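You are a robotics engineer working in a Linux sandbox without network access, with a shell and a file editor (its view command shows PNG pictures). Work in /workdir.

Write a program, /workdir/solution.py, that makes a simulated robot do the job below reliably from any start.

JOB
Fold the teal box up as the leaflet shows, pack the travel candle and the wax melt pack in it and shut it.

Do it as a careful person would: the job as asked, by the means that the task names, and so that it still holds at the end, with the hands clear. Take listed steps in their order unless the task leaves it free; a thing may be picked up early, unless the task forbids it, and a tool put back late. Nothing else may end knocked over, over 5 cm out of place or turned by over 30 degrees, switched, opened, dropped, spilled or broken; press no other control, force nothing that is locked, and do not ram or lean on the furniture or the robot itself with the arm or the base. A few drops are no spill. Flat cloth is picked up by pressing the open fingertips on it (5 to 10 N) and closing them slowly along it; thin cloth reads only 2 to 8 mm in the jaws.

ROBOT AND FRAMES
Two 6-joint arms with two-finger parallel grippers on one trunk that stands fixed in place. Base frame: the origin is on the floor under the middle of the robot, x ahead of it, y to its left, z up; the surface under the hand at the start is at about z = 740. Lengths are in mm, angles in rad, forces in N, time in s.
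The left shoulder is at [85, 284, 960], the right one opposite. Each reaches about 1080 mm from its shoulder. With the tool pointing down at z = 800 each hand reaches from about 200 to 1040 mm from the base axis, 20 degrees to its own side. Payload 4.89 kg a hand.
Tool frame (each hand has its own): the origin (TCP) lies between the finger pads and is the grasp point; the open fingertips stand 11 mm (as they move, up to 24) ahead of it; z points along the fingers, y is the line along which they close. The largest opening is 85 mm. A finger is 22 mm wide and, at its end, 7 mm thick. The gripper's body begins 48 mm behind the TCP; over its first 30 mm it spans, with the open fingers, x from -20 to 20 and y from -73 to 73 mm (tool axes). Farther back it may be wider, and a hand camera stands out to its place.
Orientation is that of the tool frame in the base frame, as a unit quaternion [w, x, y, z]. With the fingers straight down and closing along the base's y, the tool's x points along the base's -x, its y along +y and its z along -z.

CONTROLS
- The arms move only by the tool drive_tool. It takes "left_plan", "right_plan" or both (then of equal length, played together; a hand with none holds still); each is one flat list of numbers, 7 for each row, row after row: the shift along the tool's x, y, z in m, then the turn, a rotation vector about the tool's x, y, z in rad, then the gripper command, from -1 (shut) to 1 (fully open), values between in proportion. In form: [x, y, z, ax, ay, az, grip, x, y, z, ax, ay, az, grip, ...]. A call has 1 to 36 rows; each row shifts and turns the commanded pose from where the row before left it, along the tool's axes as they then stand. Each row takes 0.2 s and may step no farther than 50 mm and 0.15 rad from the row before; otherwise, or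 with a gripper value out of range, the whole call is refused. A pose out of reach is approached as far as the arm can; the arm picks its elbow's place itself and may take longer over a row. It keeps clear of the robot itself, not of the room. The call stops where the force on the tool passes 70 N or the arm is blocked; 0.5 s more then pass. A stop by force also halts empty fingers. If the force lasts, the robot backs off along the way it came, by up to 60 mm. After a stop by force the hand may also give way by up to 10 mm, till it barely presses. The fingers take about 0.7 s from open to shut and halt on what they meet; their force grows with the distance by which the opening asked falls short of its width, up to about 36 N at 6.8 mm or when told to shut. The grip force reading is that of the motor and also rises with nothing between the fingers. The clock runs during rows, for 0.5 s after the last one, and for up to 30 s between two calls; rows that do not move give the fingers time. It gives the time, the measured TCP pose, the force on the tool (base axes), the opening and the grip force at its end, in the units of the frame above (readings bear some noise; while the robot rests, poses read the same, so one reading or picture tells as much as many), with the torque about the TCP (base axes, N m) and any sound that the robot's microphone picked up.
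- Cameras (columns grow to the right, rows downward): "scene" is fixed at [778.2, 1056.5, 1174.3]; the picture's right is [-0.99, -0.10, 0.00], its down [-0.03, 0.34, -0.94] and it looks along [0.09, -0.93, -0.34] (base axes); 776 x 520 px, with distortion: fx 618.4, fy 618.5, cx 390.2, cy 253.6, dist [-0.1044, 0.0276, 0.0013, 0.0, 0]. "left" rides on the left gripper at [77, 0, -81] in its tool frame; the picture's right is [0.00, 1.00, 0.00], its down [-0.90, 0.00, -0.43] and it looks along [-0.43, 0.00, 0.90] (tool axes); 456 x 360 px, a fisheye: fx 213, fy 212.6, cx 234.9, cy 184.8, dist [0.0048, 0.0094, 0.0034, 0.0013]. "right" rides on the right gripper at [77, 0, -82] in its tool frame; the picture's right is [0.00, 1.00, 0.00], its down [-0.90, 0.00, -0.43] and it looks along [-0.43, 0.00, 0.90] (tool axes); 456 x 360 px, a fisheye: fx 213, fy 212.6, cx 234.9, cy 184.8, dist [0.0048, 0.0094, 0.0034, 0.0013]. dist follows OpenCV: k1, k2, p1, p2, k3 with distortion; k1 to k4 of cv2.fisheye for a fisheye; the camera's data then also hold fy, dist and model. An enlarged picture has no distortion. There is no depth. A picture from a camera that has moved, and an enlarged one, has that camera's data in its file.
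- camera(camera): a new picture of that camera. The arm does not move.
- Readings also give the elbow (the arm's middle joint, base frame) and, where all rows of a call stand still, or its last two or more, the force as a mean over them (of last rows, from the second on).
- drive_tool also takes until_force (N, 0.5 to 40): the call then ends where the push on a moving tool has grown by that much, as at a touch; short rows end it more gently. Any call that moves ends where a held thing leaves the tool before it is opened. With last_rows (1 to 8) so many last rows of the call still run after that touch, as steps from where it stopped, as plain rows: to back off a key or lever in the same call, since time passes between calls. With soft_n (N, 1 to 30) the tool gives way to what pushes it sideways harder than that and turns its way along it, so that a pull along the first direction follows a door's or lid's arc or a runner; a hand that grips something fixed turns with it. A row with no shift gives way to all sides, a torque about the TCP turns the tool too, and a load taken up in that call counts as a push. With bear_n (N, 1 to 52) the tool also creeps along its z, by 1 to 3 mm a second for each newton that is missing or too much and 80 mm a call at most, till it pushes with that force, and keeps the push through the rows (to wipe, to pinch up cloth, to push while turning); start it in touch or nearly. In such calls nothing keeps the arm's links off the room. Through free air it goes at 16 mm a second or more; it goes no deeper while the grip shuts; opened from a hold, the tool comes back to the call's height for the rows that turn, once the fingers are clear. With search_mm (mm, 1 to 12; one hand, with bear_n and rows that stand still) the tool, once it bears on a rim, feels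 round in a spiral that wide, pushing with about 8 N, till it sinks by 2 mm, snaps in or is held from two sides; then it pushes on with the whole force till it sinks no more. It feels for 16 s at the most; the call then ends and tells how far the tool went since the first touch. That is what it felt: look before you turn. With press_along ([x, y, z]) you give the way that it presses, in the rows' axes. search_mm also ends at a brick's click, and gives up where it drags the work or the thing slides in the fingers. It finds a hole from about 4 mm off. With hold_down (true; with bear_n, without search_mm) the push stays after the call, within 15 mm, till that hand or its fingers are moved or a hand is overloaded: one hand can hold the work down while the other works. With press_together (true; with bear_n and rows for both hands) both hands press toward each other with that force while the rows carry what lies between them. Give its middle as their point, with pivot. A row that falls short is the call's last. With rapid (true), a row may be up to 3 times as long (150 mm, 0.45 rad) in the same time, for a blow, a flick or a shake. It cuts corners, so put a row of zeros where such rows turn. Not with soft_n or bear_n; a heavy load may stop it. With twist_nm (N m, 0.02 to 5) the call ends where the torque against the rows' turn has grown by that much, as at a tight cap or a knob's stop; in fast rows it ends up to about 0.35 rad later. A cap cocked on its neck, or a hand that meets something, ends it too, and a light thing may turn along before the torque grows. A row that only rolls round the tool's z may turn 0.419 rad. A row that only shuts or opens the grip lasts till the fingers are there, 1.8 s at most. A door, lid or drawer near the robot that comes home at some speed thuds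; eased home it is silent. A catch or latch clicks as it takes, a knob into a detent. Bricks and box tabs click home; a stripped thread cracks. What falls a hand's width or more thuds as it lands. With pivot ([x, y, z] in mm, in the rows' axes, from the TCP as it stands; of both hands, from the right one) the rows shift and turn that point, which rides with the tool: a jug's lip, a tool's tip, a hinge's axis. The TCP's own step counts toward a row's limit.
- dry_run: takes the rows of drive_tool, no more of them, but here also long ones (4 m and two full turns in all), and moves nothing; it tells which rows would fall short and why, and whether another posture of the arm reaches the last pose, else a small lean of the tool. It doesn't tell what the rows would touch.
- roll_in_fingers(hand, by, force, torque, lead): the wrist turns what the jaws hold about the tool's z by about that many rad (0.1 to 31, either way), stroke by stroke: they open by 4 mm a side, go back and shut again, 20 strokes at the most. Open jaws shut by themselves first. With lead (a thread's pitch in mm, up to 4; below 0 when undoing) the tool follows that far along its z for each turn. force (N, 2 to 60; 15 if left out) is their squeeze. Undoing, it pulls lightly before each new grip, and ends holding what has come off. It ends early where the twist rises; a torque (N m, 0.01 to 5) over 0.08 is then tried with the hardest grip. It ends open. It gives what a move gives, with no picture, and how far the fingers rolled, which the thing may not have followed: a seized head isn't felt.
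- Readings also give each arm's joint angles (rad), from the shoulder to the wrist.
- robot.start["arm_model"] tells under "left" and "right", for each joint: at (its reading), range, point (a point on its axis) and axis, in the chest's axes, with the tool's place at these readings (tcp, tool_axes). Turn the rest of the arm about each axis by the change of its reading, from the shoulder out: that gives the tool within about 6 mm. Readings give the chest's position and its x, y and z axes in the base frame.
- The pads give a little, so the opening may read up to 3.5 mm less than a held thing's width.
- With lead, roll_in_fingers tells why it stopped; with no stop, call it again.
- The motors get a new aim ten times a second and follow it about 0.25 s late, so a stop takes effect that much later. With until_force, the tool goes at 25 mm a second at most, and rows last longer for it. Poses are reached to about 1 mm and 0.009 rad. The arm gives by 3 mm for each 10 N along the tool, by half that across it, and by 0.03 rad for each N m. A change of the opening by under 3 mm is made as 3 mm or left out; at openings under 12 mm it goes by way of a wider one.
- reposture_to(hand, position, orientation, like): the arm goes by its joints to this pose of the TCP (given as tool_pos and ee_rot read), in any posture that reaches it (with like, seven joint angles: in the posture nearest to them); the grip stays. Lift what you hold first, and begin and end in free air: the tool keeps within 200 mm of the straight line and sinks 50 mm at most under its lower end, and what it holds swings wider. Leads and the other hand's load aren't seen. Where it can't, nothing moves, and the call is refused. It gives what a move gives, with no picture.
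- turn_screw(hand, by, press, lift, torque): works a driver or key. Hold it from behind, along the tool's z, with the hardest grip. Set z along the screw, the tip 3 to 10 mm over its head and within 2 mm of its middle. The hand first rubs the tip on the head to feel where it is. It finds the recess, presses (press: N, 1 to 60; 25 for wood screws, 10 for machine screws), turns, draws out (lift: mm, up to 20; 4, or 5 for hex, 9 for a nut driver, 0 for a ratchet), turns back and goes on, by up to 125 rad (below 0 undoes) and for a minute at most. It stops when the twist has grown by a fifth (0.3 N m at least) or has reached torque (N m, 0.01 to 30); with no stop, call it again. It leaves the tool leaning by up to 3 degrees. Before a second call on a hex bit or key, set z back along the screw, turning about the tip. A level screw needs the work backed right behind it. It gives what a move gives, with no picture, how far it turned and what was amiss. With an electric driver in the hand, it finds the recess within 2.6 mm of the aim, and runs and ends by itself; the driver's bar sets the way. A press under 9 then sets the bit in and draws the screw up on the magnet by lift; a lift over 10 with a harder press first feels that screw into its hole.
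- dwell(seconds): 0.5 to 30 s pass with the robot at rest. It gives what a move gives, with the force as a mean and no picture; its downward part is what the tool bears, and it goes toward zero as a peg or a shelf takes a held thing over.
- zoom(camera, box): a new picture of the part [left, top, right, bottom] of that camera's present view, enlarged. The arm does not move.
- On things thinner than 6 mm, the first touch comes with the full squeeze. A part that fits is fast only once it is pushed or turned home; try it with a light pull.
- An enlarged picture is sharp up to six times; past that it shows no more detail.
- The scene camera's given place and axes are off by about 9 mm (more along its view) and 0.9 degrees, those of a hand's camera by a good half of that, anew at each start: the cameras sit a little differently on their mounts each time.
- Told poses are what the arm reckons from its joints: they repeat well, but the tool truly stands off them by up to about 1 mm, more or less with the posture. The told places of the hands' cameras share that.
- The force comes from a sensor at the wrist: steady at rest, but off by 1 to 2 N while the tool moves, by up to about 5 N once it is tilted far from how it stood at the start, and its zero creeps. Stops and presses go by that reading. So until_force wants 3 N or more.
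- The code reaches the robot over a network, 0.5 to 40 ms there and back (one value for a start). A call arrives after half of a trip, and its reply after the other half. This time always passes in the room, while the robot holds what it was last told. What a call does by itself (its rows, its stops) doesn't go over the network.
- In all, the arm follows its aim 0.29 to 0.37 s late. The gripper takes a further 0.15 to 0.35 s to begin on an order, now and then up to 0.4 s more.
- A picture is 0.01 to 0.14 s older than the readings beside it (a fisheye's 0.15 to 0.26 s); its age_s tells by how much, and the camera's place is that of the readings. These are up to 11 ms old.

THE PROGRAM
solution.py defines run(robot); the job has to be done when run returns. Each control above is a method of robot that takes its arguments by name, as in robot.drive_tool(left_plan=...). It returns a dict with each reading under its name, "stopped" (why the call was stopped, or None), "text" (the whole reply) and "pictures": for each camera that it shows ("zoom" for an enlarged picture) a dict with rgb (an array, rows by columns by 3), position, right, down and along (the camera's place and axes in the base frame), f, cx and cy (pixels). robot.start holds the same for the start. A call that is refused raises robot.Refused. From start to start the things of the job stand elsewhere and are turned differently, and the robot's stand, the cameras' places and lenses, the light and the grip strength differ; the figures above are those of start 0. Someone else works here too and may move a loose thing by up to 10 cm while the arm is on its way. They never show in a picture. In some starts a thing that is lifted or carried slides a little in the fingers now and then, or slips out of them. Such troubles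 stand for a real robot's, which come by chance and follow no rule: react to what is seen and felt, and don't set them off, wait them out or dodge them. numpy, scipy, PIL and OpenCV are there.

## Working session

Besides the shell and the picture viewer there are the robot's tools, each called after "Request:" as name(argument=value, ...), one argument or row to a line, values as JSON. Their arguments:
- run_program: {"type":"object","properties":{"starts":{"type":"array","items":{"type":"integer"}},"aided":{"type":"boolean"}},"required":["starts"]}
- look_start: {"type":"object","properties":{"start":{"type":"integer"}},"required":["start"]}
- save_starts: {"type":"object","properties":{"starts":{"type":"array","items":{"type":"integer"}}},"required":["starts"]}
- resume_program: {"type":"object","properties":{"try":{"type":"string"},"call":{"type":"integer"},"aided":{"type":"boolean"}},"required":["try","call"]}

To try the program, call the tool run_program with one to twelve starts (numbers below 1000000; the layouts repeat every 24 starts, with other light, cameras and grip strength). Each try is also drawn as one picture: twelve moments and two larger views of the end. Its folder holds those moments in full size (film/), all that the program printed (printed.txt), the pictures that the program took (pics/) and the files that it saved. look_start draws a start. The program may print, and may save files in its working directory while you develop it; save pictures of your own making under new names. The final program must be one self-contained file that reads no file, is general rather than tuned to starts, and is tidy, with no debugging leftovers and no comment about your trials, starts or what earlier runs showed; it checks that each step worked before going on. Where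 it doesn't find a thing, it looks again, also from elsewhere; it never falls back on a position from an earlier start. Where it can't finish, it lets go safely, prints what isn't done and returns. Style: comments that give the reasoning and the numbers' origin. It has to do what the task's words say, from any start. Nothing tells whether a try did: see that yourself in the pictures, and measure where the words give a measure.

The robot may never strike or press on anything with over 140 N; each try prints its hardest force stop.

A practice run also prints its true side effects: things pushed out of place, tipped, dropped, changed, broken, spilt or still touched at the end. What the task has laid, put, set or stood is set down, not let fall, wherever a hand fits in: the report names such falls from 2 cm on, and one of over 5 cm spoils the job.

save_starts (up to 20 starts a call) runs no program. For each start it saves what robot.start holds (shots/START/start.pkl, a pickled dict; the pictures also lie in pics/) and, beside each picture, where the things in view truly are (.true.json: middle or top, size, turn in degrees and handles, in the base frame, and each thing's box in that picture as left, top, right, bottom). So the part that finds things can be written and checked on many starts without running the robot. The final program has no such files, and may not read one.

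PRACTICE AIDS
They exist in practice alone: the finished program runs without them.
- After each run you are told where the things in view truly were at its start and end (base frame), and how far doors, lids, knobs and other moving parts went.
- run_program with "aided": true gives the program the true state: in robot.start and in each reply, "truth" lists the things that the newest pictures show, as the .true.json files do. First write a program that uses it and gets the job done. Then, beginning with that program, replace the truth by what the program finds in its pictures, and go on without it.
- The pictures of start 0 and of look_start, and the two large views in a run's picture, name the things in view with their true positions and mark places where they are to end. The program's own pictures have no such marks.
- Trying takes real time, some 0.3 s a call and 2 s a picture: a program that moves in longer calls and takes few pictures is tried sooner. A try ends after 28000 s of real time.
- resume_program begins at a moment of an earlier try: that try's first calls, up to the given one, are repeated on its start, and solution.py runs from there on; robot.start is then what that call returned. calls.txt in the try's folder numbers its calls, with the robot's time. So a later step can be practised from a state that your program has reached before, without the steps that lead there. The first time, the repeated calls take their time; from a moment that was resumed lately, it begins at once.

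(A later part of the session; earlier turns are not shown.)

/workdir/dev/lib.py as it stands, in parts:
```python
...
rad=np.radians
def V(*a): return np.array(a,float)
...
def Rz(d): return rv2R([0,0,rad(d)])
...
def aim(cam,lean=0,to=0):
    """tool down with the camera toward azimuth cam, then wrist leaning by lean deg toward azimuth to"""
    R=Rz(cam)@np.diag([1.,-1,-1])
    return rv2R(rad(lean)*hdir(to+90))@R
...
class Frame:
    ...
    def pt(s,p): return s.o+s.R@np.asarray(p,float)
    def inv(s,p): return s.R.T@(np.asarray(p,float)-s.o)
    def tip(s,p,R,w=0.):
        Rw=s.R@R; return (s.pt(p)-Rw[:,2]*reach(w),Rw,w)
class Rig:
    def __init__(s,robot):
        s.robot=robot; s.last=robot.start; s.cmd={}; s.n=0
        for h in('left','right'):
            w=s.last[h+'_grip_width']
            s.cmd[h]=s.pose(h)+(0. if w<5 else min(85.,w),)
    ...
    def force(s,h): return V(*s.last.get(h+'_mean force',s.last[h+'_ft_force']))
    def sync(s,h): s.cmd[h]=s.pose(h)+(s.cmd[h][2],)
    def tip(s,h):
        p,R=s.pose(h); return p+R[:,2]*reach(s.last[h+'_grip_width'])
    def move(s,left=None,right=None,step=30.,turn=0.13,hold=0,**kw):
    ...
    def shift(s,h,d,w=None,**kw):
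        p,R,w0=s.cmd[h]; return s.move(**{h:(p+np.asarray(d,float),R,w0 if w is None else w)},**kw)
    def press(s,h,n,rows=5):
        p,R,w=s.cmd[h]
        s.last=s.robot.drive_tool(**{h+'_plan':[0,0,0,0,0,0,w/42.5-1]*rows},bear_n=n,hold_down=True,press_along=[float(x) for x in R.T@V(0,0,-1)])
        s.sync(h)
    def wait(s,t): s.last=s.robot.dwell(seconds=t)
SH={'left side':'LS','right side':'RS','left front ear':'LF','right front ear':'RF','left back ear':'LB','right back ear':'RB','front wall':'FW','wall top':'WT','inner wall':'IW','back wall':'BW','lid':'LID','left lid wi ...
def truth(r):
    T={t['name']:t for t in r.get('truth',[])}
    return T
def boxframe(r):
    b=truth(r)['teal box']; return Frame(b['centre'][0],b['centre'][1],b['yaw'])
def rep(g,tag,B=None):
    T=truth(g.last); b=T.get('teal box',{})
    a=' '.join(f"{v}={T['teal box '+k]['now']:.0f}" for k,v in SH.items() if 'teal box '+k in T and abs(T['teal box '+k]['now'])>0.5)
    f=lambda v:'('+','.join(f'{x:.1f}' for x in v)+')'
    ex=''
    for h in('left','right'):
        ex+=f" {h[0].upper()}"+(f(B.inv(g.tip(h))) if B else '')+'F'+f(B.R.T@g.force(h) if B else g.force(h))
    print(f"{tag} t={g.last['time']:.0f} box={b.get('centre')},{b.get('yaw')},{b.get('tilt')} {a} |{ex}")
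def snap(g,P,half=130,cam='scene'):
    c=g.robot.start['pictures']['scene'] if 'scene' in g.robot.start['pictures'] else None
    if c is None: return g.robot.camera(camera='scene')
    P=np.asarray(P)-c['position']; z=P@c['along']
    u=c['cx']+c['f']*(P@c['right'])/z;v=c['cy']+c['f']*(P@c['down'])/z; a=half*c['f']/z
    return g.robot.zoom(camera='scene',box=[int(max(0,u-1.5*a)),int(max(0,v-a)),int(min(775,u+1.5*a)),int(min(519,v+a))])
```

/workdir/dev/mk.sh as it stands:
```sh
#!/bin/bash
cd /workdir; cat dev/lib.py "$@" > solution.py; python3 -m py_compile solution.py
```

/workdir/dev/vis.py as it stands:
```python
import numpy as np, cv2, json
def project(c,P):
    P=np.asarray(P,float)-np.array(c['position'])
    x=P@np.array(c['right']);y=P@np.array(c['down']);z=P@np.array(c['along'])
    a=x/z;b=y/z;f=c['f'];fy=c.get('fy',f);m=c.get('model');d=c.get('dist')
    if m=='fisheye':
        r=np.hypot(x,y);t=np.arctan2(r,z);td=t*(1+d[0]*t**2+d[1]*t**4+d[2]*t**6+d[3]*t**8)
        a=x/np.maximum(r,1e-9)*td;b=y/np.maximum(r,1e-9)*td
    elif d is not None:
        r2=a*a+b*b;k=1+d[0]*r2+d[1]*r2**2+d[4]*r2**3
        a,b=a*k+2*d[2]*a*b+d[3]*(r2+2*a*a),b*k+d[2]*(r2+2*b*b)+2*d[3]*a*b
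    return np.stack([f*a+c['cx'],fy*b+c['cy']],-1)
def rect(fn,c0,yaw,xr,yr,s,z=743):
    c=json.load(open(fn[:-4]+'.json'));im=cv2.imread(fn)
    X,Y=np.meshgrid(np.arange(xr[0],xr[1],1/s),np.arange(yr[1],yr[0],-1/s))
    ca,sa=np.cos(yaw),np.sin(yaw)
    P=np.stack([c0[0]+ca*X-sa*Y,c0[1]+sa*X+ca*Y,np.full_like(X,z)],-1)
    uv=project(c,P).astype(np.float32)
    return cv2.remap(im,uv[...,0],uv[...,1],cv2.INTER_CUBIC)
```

```bash
cd /workdir; cat > dev/e2.py <<'EOF'
def ang(g,n): return truth(g.last)['teal box '+n]['now']
def run(robot):
    g=Rig(robot); B=boxframe(robot.start)
    RL=aim(-90,25,180)
    g.move(left=B.tip([-40,0,120],RL),right=B.tip([140,0,120],aim(-90)))
    g.move(left=B.tip([-40,0,15],RL)); g.sync('left')
    g.shift('left',[0,0,-20],until_force=4,step=4)
    g.press('left',22); rep(g,'Lpress',B)
    for name,RR,w,off,pre in (('back1.5',aim(-90),0,V(-6,0,0),1.5),('back2.5',aim(-90),0,V(-6,0,0),2.5),('xface',aim(0),0,V(-11,0,0),1.5),('rubber',aim(-90,4,0),85,aim(-90,4,0)@V(0,-42.5,0),1.5)):
        T=lambda p: B.tip(V(*p)-off,RR,w)
        cur=lambda: B.inv(g.tip('right'))+off
        g.move(right=T([131,0,50]),hold=3);g.move(right=T([131,0,8])); g.sync('right')
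        g.shift('right',[0,0,-20],until_force=4,step=4); z0=cur()[2]
        g.move(right=T([129,0,z0+0.2]))
        g.move(right=T([115,0,z0+0.2]),until_force=3,step=2); x0=cur()[0]; rep(g,f'{name} z0={z0:.1f} x0={x0:.1f}',B)
        g.move(right=T([x0-pre,0,z0+0.2])); rep(g,'preload',B)
        for a in (3,6,12,20,30):
            g.move(right=T([x0-pre-41.5*(1-np.cos(rad(a))),0,z0+0.2+41.5*np.sin(rad(a))]),step=3); rep(g,f'arc{a}',B)
        if ang(g,'right side')>15: break
    else: return
    snap(g,B.pt([60,0,30]))
    for x in (105,92,83,72,60,50):
        g.move(right=T([x,0,22]),step=6); rep(g,f'push{x}',B)
        g.move(right=T([122,0,22]),step=15); rep(g,' back',B)
    for t in(1,5,20):
        g.wait(t); rep(g,'wait',B)
    snap(g,B.pt([60,0,30]))
EOF
dev/mk.sh dev/e2.py
```

```text
(no output)
```

Request:
run_program(
  starts=[4],
  aided=true,
)

```text
start 4: the program ran to its end; ended at 59 s after 48 calls; force stops 0; side effects: gift post is still touched; picture: runs/009_start4/film.png
truly, at the start (base frame, mm): teal box middle [694.0, 57.0, 741.0], turned -86.0 degrees; travel candle middle [719.0, 297.0, 754.0], turned 152.0 degrees; teal box inside top [695.0, 57.0, 743.0], turned -86.0 degrees; wax melt pack middle [886.0, -186.0, 751.0], turned -28.0 degrees; teal box right side middle [701.0, -45.0, 741.0], turned to 0.0 degrees (shut 90.0, open 0.0); teal box right front ear middle [614.0, -50.0, 741.0], turned to -0.0 degrees (shut 90.0, open 0.0); teal box left front ear middle [600.0, 153.0, 741.0], turned to -0.0 degrees (shut 90.0, open 0.0); teal box right back ear middle [784.0, -39.0, 741.0], turned to 0.0 degrees (shut 90.0, open 0.0); teal box left side middle [687.0, 159.0, 741.0], turned to 0.0 degrees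 (shut 90.0, open 0.0); teal box left back ear middle [770.0, 165.0, 741.0], turned to 0.0 degrees (shut 90.0, open 0.0); teal box right lid wing middle [866.0, -23.0, 741.0], turned to 0.0 degrees (shut 90.0, open 0.0); teal box front wall middle [609.0, 51.0, 741.0], turned to -0.0 degrees (shut 90.0, open 0.0); teal box wall top middle [585.0, 50.0, 741.0], turned to -0.0 degrees (shut 90.0, open 0.0); teal box inner wall middle [562.0, 48.0, 741.0], turned to 0.0 degrees (shut 90.0, open 0.0); teal box back wall middle [778.0, 63.0, 741.0], turned to -0.0 degrees (shut 90.0, open 0.0); teal box left lid wing middle [854.0, 161.0, 741.0], turned to 0.0 degrees (shut 90.0, open 0.0)
truly, at the end (base frame, mm): teal box middle [695.0, 57.0, 741.0], turned -86.0 degrees; travel candle middle [719.0, 297.0, 754.0], turned 152.0 degrees; teal box inside top [697.0, 57.0, 743.0], turned -86.0 degrees; wax melt pack middle [886.0, -186.0, 751.0], turned -28.0 degrees; teal box right side middle [702.0, -45.0, 741.0], turned to 0.0 degrees (shut 90.0, open 0.0); teal box left side middle [688.0, 159.0, 741.0], turned to 0.0 degrees (shut 90.0, open 0.0); teal box right back ear middle [786.0, -39.0, 742.0], turned to 0.0 degrees (shut 90.0, open 0.0); teal box right front ear middle [615.0, -51.0, 742.0], turned to 0.0 degrees (shut 90.0, open 0.0); teal box front wall middle [610.0, 51.0, 742.0], turned to 0.0 degrees (shut 90.0, open 0.0); teal box back wall middle [779.0, 63.0, 741.0], turned to 0.0 degrees (shut 90.0, open 0.0); teal box left back ear middle [772.0, 164.0, 741.0], turned to 0.0 degrees (shut 90.0, open 0.0); teal box left front ear middle [602.0, 153.0, 742.0], turned to -0.0 degrees (shut 90.0, open 0.0); teal box wall top middle [586.0, 50.0, 742.0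], turned to -0.0 degrees (shut 90.0, open 0.0); teal box inner wall middle [563.0, 48.0, 742.0], turned to -0.0 degrees (shut 90.0, open 0.0); teal box right lid wing middle [867.0, -24.0, 742.0], turned to -0.0 degrees (shut 90.0, open 0.0); teal box lid middle [859.0, 68.0, 742.0], turned to -0.0 degrees (shut 90.0, open 0.0)
truly, parts that move: teal box right side turns from 90 (shut) to 0 (open) degrees: 0 at the start, 0 to 0 on the way, 0 at the end; teal box right front ear turns from 90 (shut) to 0 (open) degrees: -0 at the start, -0 to -0 on the way, 0 at the end; teal box left front ear turns from 90 (shut) to 0 (open) degrees: -0 at the start, -0 to -0 on the way, -0 at the end; teal box right back ear turns from 90 (shut) to 0 (open) degrees: 0 at the start, 0 to 0 on the way, 0 at the end; teal box left side turns from 90 (shut) to 0 (open) degrees: 0 at the start, 0 to 0 on the way, 0 at the end; teal box left back ear turns from 90 (shut) to 0 (open) degrees: 0 at the start, 0 to 0 on the way, 0 at the end; teal box right lid wing turns from 90 (shut) to 0 (open) degrees: 0 at the start, 0 to 0 on the way, -0 at the end; teal box front wall turns from 90 (shut) to 0 (open) degrees: -0 at the start, -0 to -0 on the way, 0 at the end
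F(-2.4,-5.9,21.8) R(123.3,-0.2,20.3)F(0.0,-1.0,-0.1)
back2.5 z0=-0.0 x0=121.1 t=26 box=[694.0, 57.0, 741.0],-86.0,0  | L(-39.8,0.1,3.5)F(-2.3,-5.5,21.8) R(127.1,-0.1,2.4)F(-1.1,-2.2,2.4)
preload t=27 box=[694.0, 57.0, 741.0],-86.0,0  | L(-39.8,0.1,3.5)F(-2.0,-4.9,21.0) R(126.7,0.4,1.7)F(5.3,-4.0,9.2)
arc3 t=28 box=[694.0, 57.0, 741.0],-86.0,0  | L(-39.8,0.1,3.5)F(-1.9,-4.9,21.1) R(126.0,0.4,2.4)F(3.3,-1.1,4.7)
arc6 t=28 box=[694.0, 57.0, 741.0],-86.0,0  | L(-39.8,0.1,3.5)F(-2.2,-5.2,21.7) R(125.3,0.4,2.8)F(1.9,-0.1,2.3)
arc12 t=30 box=[694.0, 57.0, 741.0],-86.0,0  | L(-39.8,0.2,3.5)F(-2.2,-5.2,21.7) R(124.4,0.4,6.5)F(0.8,-1.0,-0.4)
arc20 t=30 box=[694.0, 57.0, 741.0],-86.0,0  | L(-39.8,0.2,3.5)F(-2.2,-5.3,21.6) R(123.2,0.7,12.1)F(0.4,-1.2,-0.5)
arc30 t=32 box=[694.0, 57.0, 741.0],-86.0,0  | L(-39.8,0.2,3.5)F(-1.9,-4.8,21.6) R(120.0,0.6,18.8)F(0.1,-1.2,-0.4)
xface z0=0.1 x0=128.7 t=40 box=[694.0, 57.0, 741.0],-86.0,0  | L(-39.8,0.4,3.5)F(-1.8,-4.8,21.6) R(139.7,1.0,0.4)F(0.1,-1.3,0.0)
preload t=40 box=[695.0, 57.0, 741.0],-86.0,0  | L(-39.8,0.4,3.5)F(-1.5,-4.8,21.7) R(138.6,0.3,0.2)F(0.5,-1.4,-0.6)
arc3 t=41 box=[695.0, 57.0, 741.0],-86.0,0  | L(-39.8,0.4,3.5)F(-1.9,-4.7,21.9) R(138.5,-0.2,2.8)F(0.4,-1.4,-0.5)
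arc6 t=42 box=[695.0, 57.0, 741.0],-86.0,0  | L(-39.8,0.4,3.5)F(-1.8,-4.5,21.3) R(137.6,0.1,4.2)F(-0.1,-0.6,0.1)
arc12 t=43 box=[695.0, 57.0, 741.0],-86.0,0  | L(-39.8,0.4,3.5)F(-1.7,-4.7,21.6) R(137.2,0.2,9.1)F(1.1,-0.3,-1.3)
arc20 t=44 box=[695.0, 57.0, 741.0],-86.0,0  | L(-39.8,0.5,3.5)F(-1.9,-4.6,21.1) R(135.9,0.5,14.1)F(0.9,-0.6,-0.3)
arc30 t=45 box=[695.0, 57.0, 741.0],-86.0,0  | L(-39.8,0.5,3.5)F(-1.8,-4.5,21.2) R(132.5,0.1,21.1)F(0.3,-0.7,-0.7)
rubber z0=0.3 x0=125.1 t=53 box=[695.0, 57.0, 741.0],-86.0,0  | L(-39.6,0.6,3.6)F(-2.0,-4.3,21.7) R(82.7,0.5,3.6)F(0.5,-0.4,-0.5)
preload t=54 box=[695.0, 57.0, 741.0],-86.0,0  | L(-39.7,0.6,3.5)F(-1.7,-4.2,21.4) R(81.3,-0.2,3.4)F(0.8,-0.4,0.4)
arc3 t=55 box=[695.0, 57.0, 741.0],-86.0,0  | L(-39.6,0.5,3.4)F(-1.7,-4.0,21.4) R(81.8,-0.1,5.1)F(0.7,0.1,-0.7)
arc6 t=56 box=[695.0, 57.0, 741.0],-86.0,0  | L(-39.6,0.5,3.4)F(-1.7,-4.0,21.3) R(81.0,-0.1,7.6)F(0.9,-1.0,-0.5)
arc12 t=57 box=[695.0, 57.0, 741.0],-86.0,0  | L(-39.6,0.5,3.4)F(-1.6,-4.0,21.2) R(80.4,-0.1,11.6)F(0.6,-1.0,-1.3)
arc20 t=58 box=[695.0, 57.0, 741.0],-86.0,0  | L(-39.6,0.5,3.4)F(-1.9,-3.8,21.1) R(79.4,-0.4,17.6)F(0.6,-1.0,-0.5)
arc30 t=59 box=[695.0, 57.0, 741.0],-86.0,0  | L(-39.6,0.5,3.4)F(-1.6,-3.9,21.2) R(76.1,0.3,24.0)F(0.3,-0.8,-0.4)
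```

```bash
cd /workdir; python3 - <<'EOF'
s=open('dev/e2.py').read()
s=s.replace("(('back1.5',aim(-90),0,V(-6,0,0),1.5),('back2.5',aim(-90),0,V(-6,0,0),2.5),('xface',aim(0),0,V(-11,0,0),1.5),('rubber',aim(-90,4,0),85,aim(-90,4,0)@V(0,-42.5,0),1.5))","(('xface',aim(0),0,V(-11,0,0),1.2),('rubber',aim(-90,4,0),85,aim(-90,4,0)@V(0,-42.5,0),1.5))")
s=s.replace("until_force=3,step=2","until_force=5,step=1.5")
s=s.replace("        if ang(g,'right side')>15: break\n    else: return\n","        if ang(g,'right side')>15: break\n    else: return\n    if w:\n        g.move(right=T([140,0,60])); RR=aim(0);w=0;off=V(-11,0,0); g.move(right=T([140,0,60]),hold=4); g.move(right=T([135,0,1])); g.move(right=T([122,0,1]),step=3); g.move(right=T([110,0,15]),step=3); rep(g,'again',B)\n")
open('dev/e2.py','w').write(s)
s=open('dev/lib.py').read()
s=s.replace("for h in('left','right'):\n        ex+=","for h in hands:\n        ex+=").replace("def rep(g,tag,B=None):","def rep(g,tag,B=None,hands=('left','right')):")
s=s.replace("""box={b.get('centre')},{b.get('yaw')},{b.get('tilt')}""","""box={[int(x) for x in b.get('centre',[])]},{b.get('yaw',0):.0f},{b.get('tilt',0):.0f}""")
open('dev/lib.py','w').write(s)
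EOF
sed -i "s/',B)$/',B,['right'])/" dev/e2.py; dev/mk.sh dev/e2.py
```

```text
(no output)
```

Request:
run_program(
  starts=[4],
  aided=true,
)

```text
start 4: the program ran to its end; ended at 36 s after 26 calls; force stops 0; side effects: gift post is still touched; picture: runs/010_start4/film.png
truly, at the start (base frame, mm): teal box middle [694.0, 57.0, 741.0], turned -86.0 degrees; travel candle middle [719.0, 297.0, 754.0], turned 152.0 degrees; teal box inside top [695.0, 57.0, 743.0], turned -86.0 degrees; wax melt pack middle [886.0, -186.0, 751.0], turned -28.0 degrees; teal box right side middle [701.0, -45.0, 741.0], turned to 0.0 degrees (shut 90.0, open 0.0); teal box right front ear middle [614.0, -50.0, 741.0], turned to -0.0 degrees (shut 90.0, open 0.0); teal box left front ear middle [600.0, 153.0, 741.0], turned to -0.0 degrees (shut 90.0, open 0.0); teal box right back ear middle [784.0, -39.0, 741.0], turned to 0.0 degrees (shut 90.0, open 0.0); teal box left side middle [687.0, 159.0, 741.0], turned to 0.0 degrees (shut 90.0, open 0.0); teal box left back ear middle [770.0, 165.0, 741.0], turned to 0.0 degrees (shut 90.0, open 0.0); teal box right lid wing middle [866.0, -23.0, 741.0], turned to 0.0 degrees (shut 90.0, open 0.0); teal box front wall middle [609.0, 51.0, 741.0], turned to -0.0 degrees (shut 90.0, open 0.0); teal box wall top middle [585.0, 50.0, 741.0], turned to -0.0 degrees (shut 90.0, open 0.0); teal box inner wall middle [562.0, 48.0, 741.0], turned to 0.0 degrees (shut 90.0, open 0.0); teal box back wall middle [778.0, 63.0, 741.0], turned to -0.0 degrees (shut 90.0, open 0.0); teal box left lid wing middle [854.0, 161.0, 741.0], turned to 0.0 degrees (shut 90.0, open 0.0)
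truly, at the end (base frame, mm): teal box middle [695.0, 57.0, 741.0], turned -86.0 degrees; travel candle middle [719.0, 297.0, 754.0], turned 152.0 degrees; teal box inside top [696.0, 57.0, 743.0], turned -86.0 degrees; wax melt pack middle [886.0, -186.0, 751.0], turned -28.0 degrees; teal box right side middle [702.0, -45.0, 742.0], turned to 0.0 degrees (shut 90.0, open 0.0); teal box left side middle [687.0, 159.0, 741.0], turned to 0.0 degrees (shut 90.0, open 0.0); teal box right back ear middle [786.0, -38.0, 742.0], turned to 0.0 degrees (shut 90.0, open 0.0); teal box right front ear middle [616.0, -50.0, 742.0], turned to 0.0 degrees (shut 90.0, open 0.0); teal box front wall middle [610.0, 51.0, 742.0], turned to 0.0 degrees (shut 90.0, open 0.0); teal box back wall middle [779.0, 63.0, 741.0], turned to 0.0 degrees (shut 90.0, open 0.0); teal box left back ear middle [771.0, 165.0, 741.0], turned to 0.0 degrees (shut 90.0, open 0.0); teal box left front ear middle [601.0, 153.0, 742.0], turned to -0.0 degrees (shut 90.0, open 0.0); teal box wall top middle [586.0, 50.0, 742.0], turned to -0.0 degrees (shut 90.0, open 0.0); teal box inner wall middle [563.0, 48.0, 742.0], turned to -0.0 degrees (shut 90.0, open 0.0); teal box right lid wing middle [867.0, -23.0, 742.0], turned to -0.0 degrees (shut 90.0, open 0.0); teal box lid middle [858.0, 69.0, 742.0], turned to -0.0 degrees (shut 90.0, open 0.0)
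truly, parts that move: teal box right side turns from 90 (shut) to 0 (open) degrees: 0 at the start, 0 to 5.8 on the way, 0 at the end; teal box right front ear turns from 90 (shut) to 0 (open) degrees: -0 at the start, -0 to -0 on the way, 0 at the end; teal box left front ear turns from 90 (shut) to 0 (open) degrees: -0 at the start, -0 to -0 on the way, -0 at the end; teal box right back ear turns from 90 (shut) to 0 (open) degrees: 0 at the start, 0 to 0 on the way, 0 at the end; teal box left side turns from 90 (shut) to 0 (open) degrees: 0 at the start, 0 to 0 on the way, 0 at the end; teal box left back ear turns from 90 (shut) to 0 (open) degrees: 0 at the start, 0 to 0 on the way, 0 at the end; teal box right lid wing turns from 90 (shut) to 0 (open) degrees: 0 at the start, 0 to 0 on the way, -0 at the end; teal box front wall turns from 90 (shut) to 0 (open) degrees: -0 at the start, -0 to -0 on the way, 0 at the end
Lpress t=7 box=[694, 57, 741],-86,0  | R(139.1,-0.3,120.2)F(0.9,-0.7,0.3)
xface z0=-0.0 x0=122.4 t=16 box=[694, 57, 741],-86,0  | R(133.4,0.3,0.5)F(1.2,-0.6,-0.2)
preload t=17 box=[694, 57, 741],-86,0  | R(133.3,0.5,-0.0)F(4.0,-0.6,1.1)
arc3 t=18 box=[694, 57, 741],-86,0 RS=1 | R(133.3,0.5,0.9)F(3.3,-0.8,-1.2)
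arc6 t=18 box=[694, 57, 741],-86,0 RS=4 | R(133.1,0.3,3.6)F(6.1,-1.2,-1.7)
arc12 t=19 box=[694, 57, 741],-86,0 RS=1 | R(130.7,0.4,8.5)F(0.8,-0.8,-0.5)
arc20 t=20 box=[694, 57, 741],-86,0 RS=1 | R(130.0,0.4,14.0)F(0.8,-1.0,-0.8)
arc30 t=22 box=[694, 57, 741],-86,0 RS=1 | R(126.2,0.0,20.7)F(0.4,-0.9,-0.9)
rubber z0=0.4 x0=121.9 t=31 box=[694, 57, 741],-86,0 RS=1 | R(79.5,0.2,3.7)F(2.6,-0.9,-0.5)
preload t=31 box=[694, 57, 741],-86,0 RS=1 | R(79.4,-0.0,3.2)F(4.9,-0.2,0.0)
arc3 t=32 box=[694, 57, 741],-86,0 RS=3 | R(79.3,0.7,4.9)F(4.9,-2.9,-1.3)
arc6 t=33 box=[694, 57, 741],-86,0 RS=6 | R(79.0,0.4,6.8)F(4.5,0.2,-2.5)
arc12 t=34 box=[695, 57, 741],-86,0  | R(76.6,0.4,12.4)F(0.4,-0.6,-1.0)
arc20 t=35 box=[695, 57, 741],-86,0  | R(75.1,0.5,17.3)F(1.5,-1.0,-1.3)
arc30 t=36 box=[695, 57, 741],-86,0  | R(72.2,0.1,23.7)F(1.1,-0.5,-1.1)
```

```bash
cd /workdir; cat > dev/e3.py <<'EOF'
def ang(g,n): return truth(g.last)['teal box '+n]['now']
def run(robot):
    g=Rig(robot); B=boxframe(robot.start)
    RL=aim(-90,25,180); H=['right']
    g.move(left=B.tip([-40,0,120],RL),right=B.tip([140,0,120],aim(-90)))
    out=[]
    for to in (0,-90):
      for lean in (0,10,20,35,50):
        RR=aim(-90,lean,to)
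        g.move(right=B.tip([180,-30,14],RR),hold=1); g.sync('right')
        g.shift('right',[0,0,-20],until_force=5,step=3); g.shift('right',[0,0,-1]); out.append((to,lean,round(B.inv(g.tip('right'))[2],1),round(g.force('right')[2],1)))
        g.shift('right',[0,0,15])
    print(out)
    g.move(left=B.tip([-40,0,15],RL)); g.sync('left')
    g.shift('left',[0,0,-20],until_force=4,step=4)
    g.press('left',25)
    for name,RR,w,off,pre in (('rubber',aim(-90,3,0),85,aim(-90,3,0)@V(0,-42.5,0),3.5),):
        T=lambda p: B.tip(V(*p)-off,RR,w)
        cur=lambda: B.inv(g.tip('right'))+off
        g.move(right=T([131,0,50]),hold=3);g.move(right=T([131,0,8])); g.sync('right')
        g.shift('right',[0,0,-20],until_force=4,step=4); z0=cur()[2]
        g.move(right=T([129,0,z0+0.0]))
        g.move(right=T([115,0,z0+0.0]),until_force=5,step=1.5); x0=cur()[0]; rep(g,f'{name} z0={z0:.1f} x0={x0:.1f}',B,H)
        g.move(right=T([x0-pre,0,z0+0.0])); rep(g,'preload',B,H)
        for a in (3,6,9,12,16,20,25,30,40,50):
            g.move(right=T([x0-pre-41.5*(1-np.cos(rad(a))),0,z0+39*np.sin(rad(a))]),step=3); rep(g,f'arc{a}',B,H)
        if ang(g,'right side')>15: break
    else: return
    snap(g,B.pt([60,0,30]))
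    g.move(right=T([135,0,30]));rep(g,'free',B,H)
EOF
dev/mk.sh dev/e3.py
```

```text
(no output)
```

Request:
run_program(
  starts=[4],
  aided=true,
)

```text
start 4: the program ran to its end; ended at 72 s after 60 calls; force stops 0; side effects: gift post is still touched; picture: runs/011_start4/film.png
truly, at the start (base frame, mm): teal box middle [694.0, 57.0, 741.0], turned -86.0 degrees; travel candle middle [719.0, 297.0, 754.0], turned 152.0 degrees; teal box inside top [695.0, 57.0, 743.0], turned -86.0 degrees; wax melt pack middle [886.0, -186.0, 751.0], turned -28.0 degrees; teal box right side middle [701.0, -45.0, 741.0], turned to 0.0 degrees (shut 90.0, open 0.0); teal box right front ear middle [614.0, -50.0, 741.0], turned to -0.0 degrees (shut 90.0, open 0.0); teal box left front ear middle [600.0, 153.0, 741.0], turned to -0.0 degrees (shut 90.0, open 0.0); teal box right back ear middle [784.0, -39.0, 741.0], turned to 0.0 degrees (shut 90.0, open 0.0); teal box left side middle [687.0, 159.0, 741.0], turned to 0.0 degrees (shut 90.0, open 0.0); teal box left back ear middle [770.0, 165.0, 741.0], turned to 0.0 degrees (shut 90.0, open 0.0); teal box right lid wing middle [866.0, -23.0, 741.0], turned to 0.0 degrees (shut 90.0, open 0.0); teal box front wall middle [609.0, 51.0, 741.0], turned to -0.0 degrees (shut 90.0, open 0.0); teal box wall top middle [585.0, 50.0, 741.0], turned to -0.0 degrees (shut 90.0, open 0.0); teal box inner wall middle [562.0, 48.0, 741.0], turned to 0.0 degrees (shut 90.0, open 0.0); teal box back wall middle [778.0, 63.0, 741.0], turned to -0.0 degrees (shut 90.0, open 0.0); teal box left lid wing middle [854.0, 161.0, 741.0], turned to 0.0 degrees (shut 90.0, open 0.0)
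truly, at the end (base frame, mm): teal box middle [694.0, 57.0, 741.0], turned -86.0 degrees; travel candle middle [719.0, 297.0, 754.0], turned 152.0 degrees; teal box inside top [696.0, 57.0, 743.0], turned -86.0 degrees; wax melt pack middle [886.0, -186.0, 751.0], turned -28.0 degrees; teal box right side middle [701.0, -44.0, 744.0], turned to 6.9 degrees (shut 90.0, open 0.0); teal box left side middle [687.0, 159.0, 741.0], turned to 0.0 degrees (shut 90.0, open 0.0); teal box front wall middle [610.0, 52.0, 742.0], turned to 0.0 degrees (shut 90.0, open 0.0); teal box right back ear middle [785.0, -38.0, 744.0], turned to 0.0 degrees (shut 90.0, open 0.0); teal box back wall middle [779.0, 63.0, 741.0], turned to 0.0 degrees (shut 90.0, open 0.0); teal box left back ear middle [771.0, 165.0, 741.0], turned to 0.0 degrees (shut 90.0, open 0.0); teal box right front ear middle [615.0, -50.0, 744.0], turned to -0.0 degrees (shut 90.0, open 0.0); teal box left front ear middle [601.0, 153.0, 742.0], turned to -0.0 degrees (shut 90.0, open 0.0); teal box wall top middle [586.0, 50.0, 742.0], turned to -0.0 degrees (shut 90.0, open 0.0); teal box inner wall middle [562.0, 48.0, 742.0], turned to -0.0 degrees (shut 90.0, open 0.0); teal box lid middle [858.0, 69.0, 742.0], turned to -0.0 degrees (shut 90.0, open 0.0); teal box left lid wing middle [854.0, 161.0, 742.0], turned to 0.0 degrees (shut 90.0, open 0.0)
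truly, parts that move: teal box right side turns from 90 (shut) to 0 (open) degrees: 0 at the start, 0 to 26.2 on the way, 6.9 at the end; teal box right front ear turns from 90 (shut) to 0 (open) degrees: -0 at the start, -0 to -0 on the way, -0 at the end; teal box left front ear turns from 90 (shut) to 0 (open) degrees: -0 at the start, -0 to -0 on the way, -0 at the end; teal box right back ear turns from 90 (shut) to 0 (open) degrees: 0 at the start, 0 to 0 on the way, 0 at the end; teal box left side turns from 90 (shut) to 0 (open) degrees: 0 at the start, 0 to 0 on the way, 0 at the end; teal box left back ear turns from 90 (shut) to 0 (open) degrees: 0 at the start, 0 to 0 on the way, 0 at the end; teal box right lid wing turns from 90 (shut) to 0 (open) degrees: 0 at the start, 0 to 0 on the way, -0 at the end; teal box front wall turns from 90 (shut) to 0 (open) degrees: -0 at the start, -0 to -0 on the way, 0 at the end
[(0, 0, np.float64(0.1), np.float64(2.8)), (0, 10, np.float64(0.6), np.float64(2.9)), (0, 20, np.float64(1.4), np.float64(2.6)), (0, 35, np.float64(2.4), np.float64(2.8)), (0, 50, np.float64(4.1), np.float64(1.4)), (-90, 0, np.float64(-0.0), np.float64(2.4)), (-90, 10, np.float64(1.9), np.float64(3.6)), (-90, 20, np.float64(3.8), np.float64(2.1)), (-90, 35, np.float64(6.3), np.float64(2.3)), (-90, 50, np.float64(8.5), np.float64(2.2))]
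rubber z0=0.5 x0=122.0 t=62 box=[694, 57, 741],-86,0  | R(79.6,0.2,2.5)F(1.7,-0.6,-1.3)
preload t=63 box=[694, 57, 741],-86,0  | R(79.3,0.3,2.8)F(9.9,-0.7,-1.0)
arc3 t=64 box=[694, 57, 741],-86,0 RS=2 | R(79.0,0.2,4.1)F(10.1,-1.1,-0.7)
arc6 t=64 box=[694, 57, 741],-86,0 RS=5 | R(79.1,0.5,6.2)F(9.8,-0.3,-1.7)
arc9 t=65 box=[694, 57, 741],-86,0 RS=8 | R(78.5,0.4,8.2)F(9.7,0.4,-2.1)
arc12 t=66 box=[694, 57, 741],-86,0 RS=10 | R(78.3,0.6,10.1)F(9.6,-0.4,-2.1)
arc16 t=67 box=[694, 57, 741],-86,0 RS=14 | R(77.8,0.4,12.8)F(9.5,-0.2,-1.9)
arc20 t=68 box=[694, 57, 741],-86,0 RS=17 | R(76.7,0.3,15.7)F(9.1,-1.3,-1.1)
arc25 t=68 box=[694, 57, 741],-86,0 RS=21 | R(75.5,0.2,18.4)F(11.8,0.1,-0.9)
arc30 t=70 box=[694, 57, 741],-86,0 RS=26 | R(74.0,0.3,21.4)F(10.9,0.9,-0.8)
arc40 t=71 box=[694, 57, 741],-86,0 RS=7 | R(66.3,-0.1,27.4)F(1.0,-0.8,-0.7)
arc50 t=72 box=[694, 57, 741],-86,0 RS=7 | R(60.7,-0.2,32.7)F(1.0,-0.4,-0.8)
```

```bash
cd /workdir
python3 -c "
import sys;sys.path.insert(0,'dev')
from vis import *
T=[]
for s in range(24):
    ims=[rect(f'shots/{s}/pics/000_{c}.png',[0,0],-np.pi/2,(-750,750),(350,1300),0.255,740) for c in ('scene',)]
    im=ims[0].copy()
    for x in (500,600,900): cv2.line(im,(0,int((1300-x)*.255)),(400,int((1300-x)*.255)),(0,0,255) if x!=600 else (255,0,0),1)
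    cv2.line(im,(191,0),(191,300),(0,0,255),1)
    cv2.putText(im,str(s),(4,16),0,0.6,(0,255,255),2);T.append(im)
cv2.imwrite('pics/a.png',np.vstack([np.hstack(T[i*4:i*4+4]) for i in range(6)]))
"
```

```text
(no output)
```

View /workdir/pics/a.png

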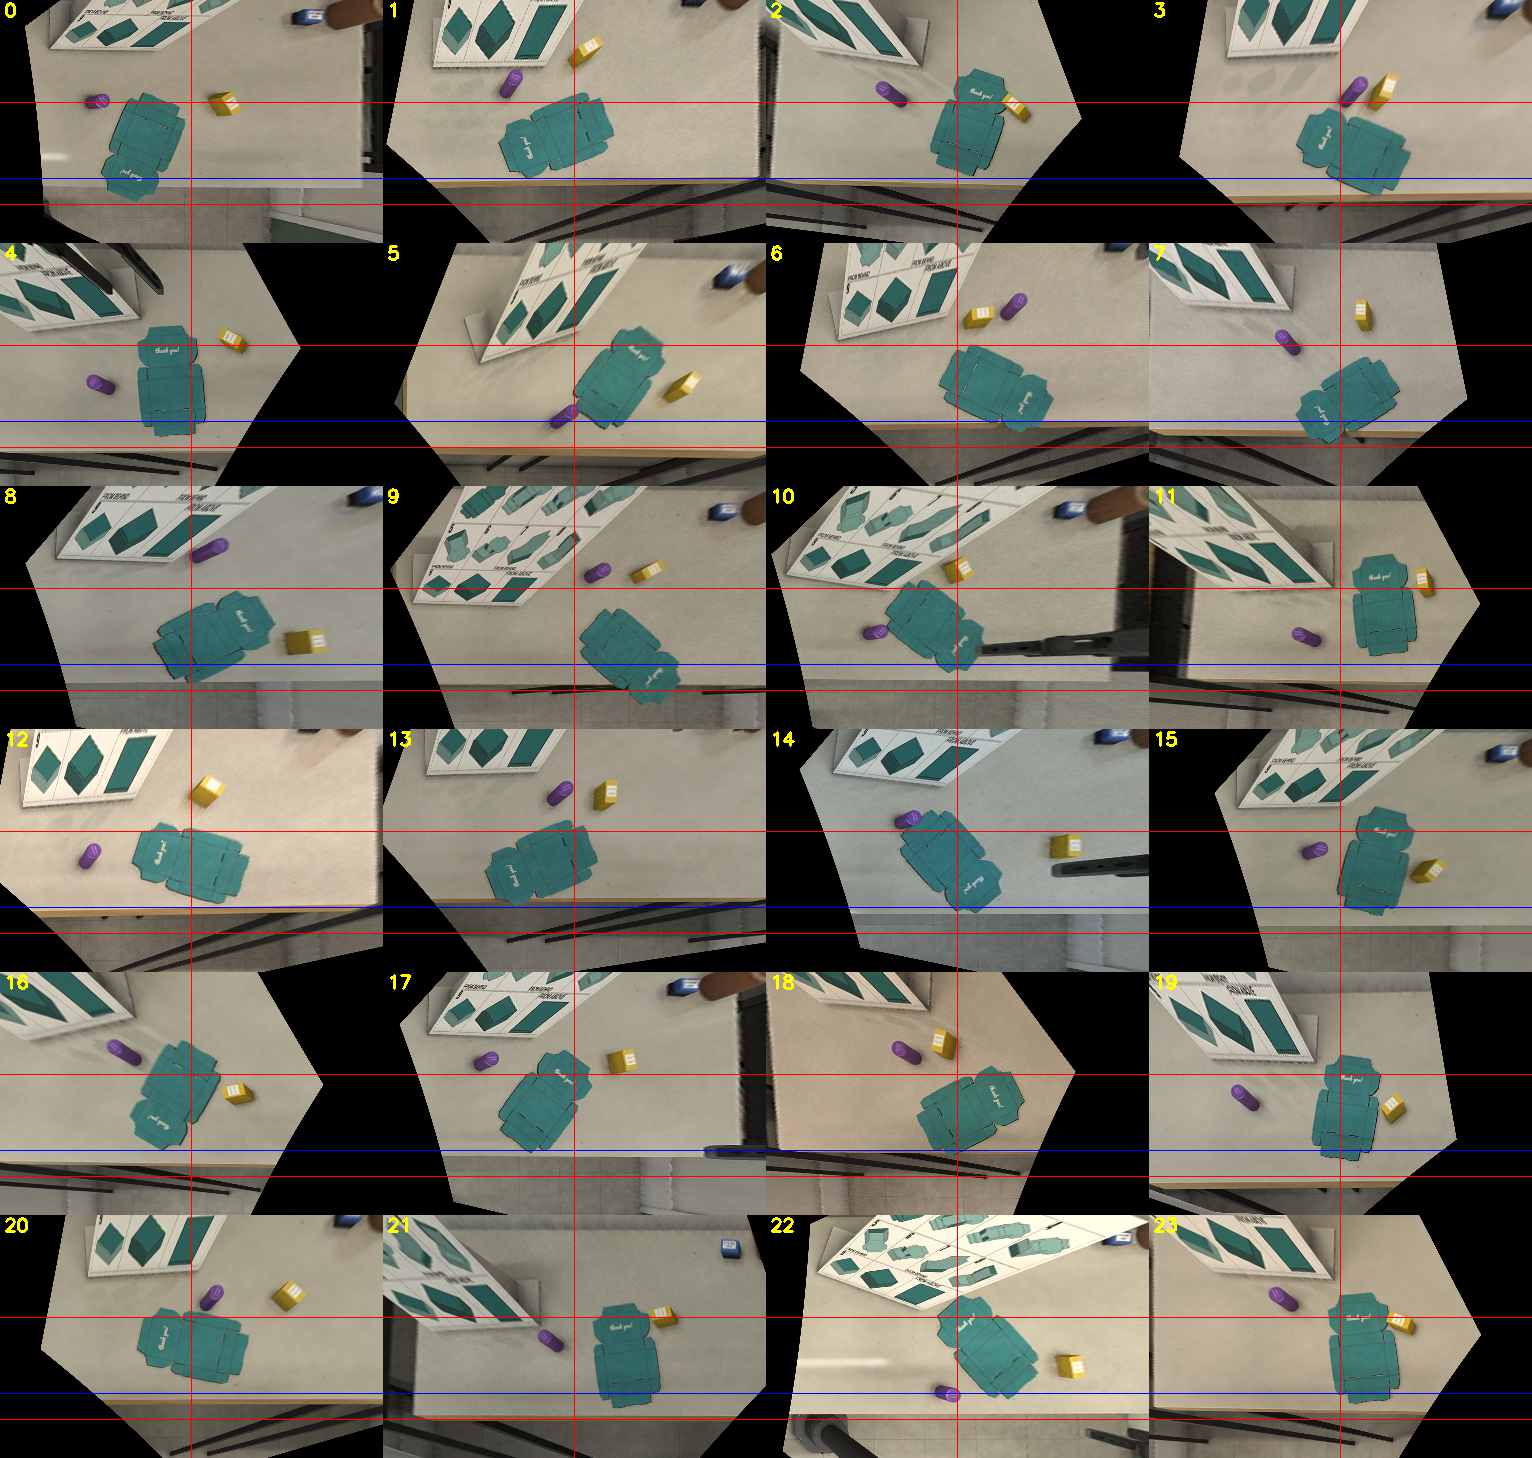

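```bash
cd /workdir
cat > dev/e4.py <<'EOF'
def run(robot):
    g=Rig(robot); B=boxframe(robot.start); H=['right']
    g.shift('left',[0,100,0])
    for N,y0 in ((4,30),(10,30),(2.5,85)):
        B=boxframe(g.last)
        RR=aim(-90)
        g.move(right=B.tip([0,y0,40],RR,85));g.move(right=B.tip([0,y0,10],RR,85)); g.sync('right')
        g.shift('right',[0,0,-20],until_force=4,step=3); f0=g.force('right')[2]
        g.shift('right',[0,0,-N/2.3]); rep(g,f'press{N}',B,H)
        p,R,w=g.cmd['right']
        g.shift('right',[-30,0,0],step=8); rep(g,'drag',B,H)
        g.shift('right',[30,0,0],step=8); rep(g,'drag',B,H)
        g.move(right=(p,Rz(20)@R,w),turn=0.06); rep(g,'turn20',B,H); print(g.last['right_ft_torque'])
        g.move(right=(p,R,w),turn=0.06); rep(g,'turn0',B,H)
        g.shift('right',[0,0,30])
EOF
dev/mk.sh dev/e4.py
```

```text
(no output)
```

Request:
run_program(
  starts=[4],
  aided=true,
)

```text
start 4: the program ran to its end; ended at 37 s after 28 calls; force stops 0; side effects: none; picture: runs/012_start4/film.png
truly, at the start (base frame, mm): teal box middle [694.0, 57.0, 741.0], turned -86.0 degrees; travel candle middle [719.0, 297.0, 754.0], turned 152.0 degrees; teal box inside top [695.0, 57.0, 743.0], turned -86.0 degrees; wax melt pack middle [886.0, -186.0, 751.0], turned -28.0 degrees; teal box right side middle [701.0, -45.0, 741.0], turned to 0.0 degrees (shut 90.0, open 0.0); teal box right front ear middle [614.0, -50.0, 741.0], turned to -0.0 degrees (shut 90.0, open 0.0); teal box left front ear middle [600.0, 153.0, 741.0], turned to -0.0 degrees (shut 90.0, open 0.0); teal box right back ear middle [784.0, -39.0, 741.0], turned to 0.0 degrees (shut 90.0, open 0.0); teal box left side middle [687.0, 159.0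, 741.0], turned to 0.0 degrees (shut 90.0, open 0.0); teal box left back ear middle [770.0, 165.0, 741.0], turned to 0.0 degrees (shut 90.0, open 0.0); teal box right lid wing middle [866.0, -23.0, 741.0], turned to 0.0 degrees (shut 90.0, open 0.0); teal box front wall middle [609.0, 51.0, 741.0], turned to -0.0 degrees (shut 90.0, open 0.0); teal box wall top middle [585.0, 50.0, 741.0], turned to -0.0 degrees (shut 90.0, open 0.0); teal box inner wall middle [562.0, 48.0, 741.0], turned to 0.0 degrees (shut 90.0, open 0.0); teal box back wall middle [778.0, 63.0, 741.0], turned to -0.0 degrees (shut 90.0, open 0.0); teal box left lid wing middle [854.0, 161.0, 741.0], turned to 0.0 degrees (shut 90.0, open 0.0)
truly, at the end (base frame, mm): teal box middle [690.0, 58.0, 742.0], turned -86.0 degrees; travel candle middle [719.0, 297.0, 754.0], turned 152.0 degrees; teal box inside top [692.0, 58.0, 743.0], turned -86.0 degrees; wax melt pack middle [886.0, -186.0, 751.0], turned -28.0 degrees; teal box back wall middle [775.0, 64.0, 742.0], turned to -0.0 degrees (shut 90.0, open 0.0); teal box lid middle [854.0, 70.0, 742.0], turned to 0.0 degrees (shut 90.0, open 0.0); teal box right back ear middle [781.0, -38.0, 742.0], turned to 0.0 degrees (shut 90.0, open 0.0); teal box left back ear middle [767.0, 165.0, 742.0], turned to 0.0 degrees (shut 90.0, open 0.0); teal box right lid wing middle [863.0, -22.0, 742.0], turned to 0.0 degrees (shut 90.0, open 0.0); teal box left lid wing middle [850.0, 162.0, 742.0], turned to 0.0 degrees (shut 90.0, open 0.0); teal box right side middle [697.0, -44.0, 742.0], turned to 0.0 degrees (shut 90.0, open 0.0); teal box left side middle [683.0, 160.0, 742.0], turned to 0.0 degrees (shut 90.0, open 0.0); teal box lid flap middle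 [929.0, 75.0, 742.0], turned to -0.0 degrees (shut 90.0, open 0.0); teal box front wall middle [606.0, 52.0, 742.0], turned to 0.0 degrees (shut 90.0, open 0.0); teal box wall top middle [582.0, 50.0, 742.0], turned to -0.0 degrees (shut 90.0, open 0.0); teal box right front ear middle [611.0, -50.0, 742.0], turned to 0.0 degrees (shut 90.0, open 0.0)
truly, parts that move: teal box right side turns from 90 (shut) to 0 (open) degrees: 0 at the start, 0 to 0 on the way, 0 at the end; teal box right front ear turns from 90 (shut) to 0 (open) degrees: -0 at the start, -0 to -0 on the way, 0 at the end; teal box left front ear turns from 90 (shut) to 0 (open) degrees: -0 at the start, -0 to -0 on the way, 0 at the end; teal box right back ear turns from 90 (shut) to 0 (open) degrees: 0 at the start, 0 to 0 on the way, 0 at the end; teal box left side turns from 90 (shut) to 0 (open) degrees: 0 at the start, 0 to 0 on the way, 0 at the end; teal box left back ear turns from 90 (shut) to 0 (open) degrees: 0 at the start, 0 to 0 on the way, 0 at the end; teal box right lid wing turns from 90 (shut) to 0 (open) degrees: 0 at the start, 0 to 0 on the way, 0 at the end; teal box front wall turns from 90 (shut) to 0 (open) degrees: -0 at the start, -0 to -0 on the way, 0 at the end
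press4 t=8 box=[694, 57, 741],-86,0  | R(-0.4,31.1,2.9)F(0.9,-1.9,3.3)
drag t=9 box=[671, 57, 741],-86,0  | R(-2.2,0.9,3.0)F(0.9,1.5,4.0)
drag t=10 box=[694, 57, 741],-86,0  | R(-0.5,29.3,2.9)F(0.7,-2.5,4.4)
turn20 t=12 box=[694, 57, 741],-85,0  | R(-0.6,30.8,3.1)F(0.6,-0.5,4.4)
[0.09, -0.05, -0.13]
turn0 t=14 box=[693, 57, 741],-86,0  | R(-0.1,30.5,3.1)F(1.1,-0.8,4.9)
press10 t=19 box=[694, 57, 741],-86,0  | R(0.3,29.2,3.1)F(1.8,-2.8,7.4)
drag t=20 box=[668, 58, 741],-86,0  | R(-2.3,0.8,3.1)F(1.4,2.5,4.9)
drag t=21 box=[693, 58, 741],-86,0  | R(-0.2,28.4,2.9)F(0.5,-5.2,8.2)
turn20 t=23 box=[693, 57, 741],-86,0  | R(-0.2,29.7,2.8)F(-1.0,0.2,6.7)
[-0.01, 0.08, -0.2]
turn0 t=25 box=[691, 58, 741],-86,0  | R(0.6,29.6,3.0)F(0.5,0.6,6.9)
press2.5 t=30 box=[691, 58, 741],-86,0  | R(-0.2,85.5,2.9)F(1.0,-0.9,1.9)
drag t=31 box=[674, 57, 742],-86,0  | R(-2.1,54.9,3.1)F(0.2,1.3,2.9)
drag t=33 box=[691, 58, 742],-86,0  | R(-0.5,84.8,3.0)F(1.0,-1.5,2.5)
turn20 t=34 box=[691, 57, 741],-85,0  | R(-0.2,85.3,3.0)F(0.3,-0.3,2.8)
[0.03, -0.03, -0.1]
turn0 t=36 box=[690, 58, 741],-86,0  | R(-0.2,85.3,3.0)F(0.9,-1.0,1.3)
```

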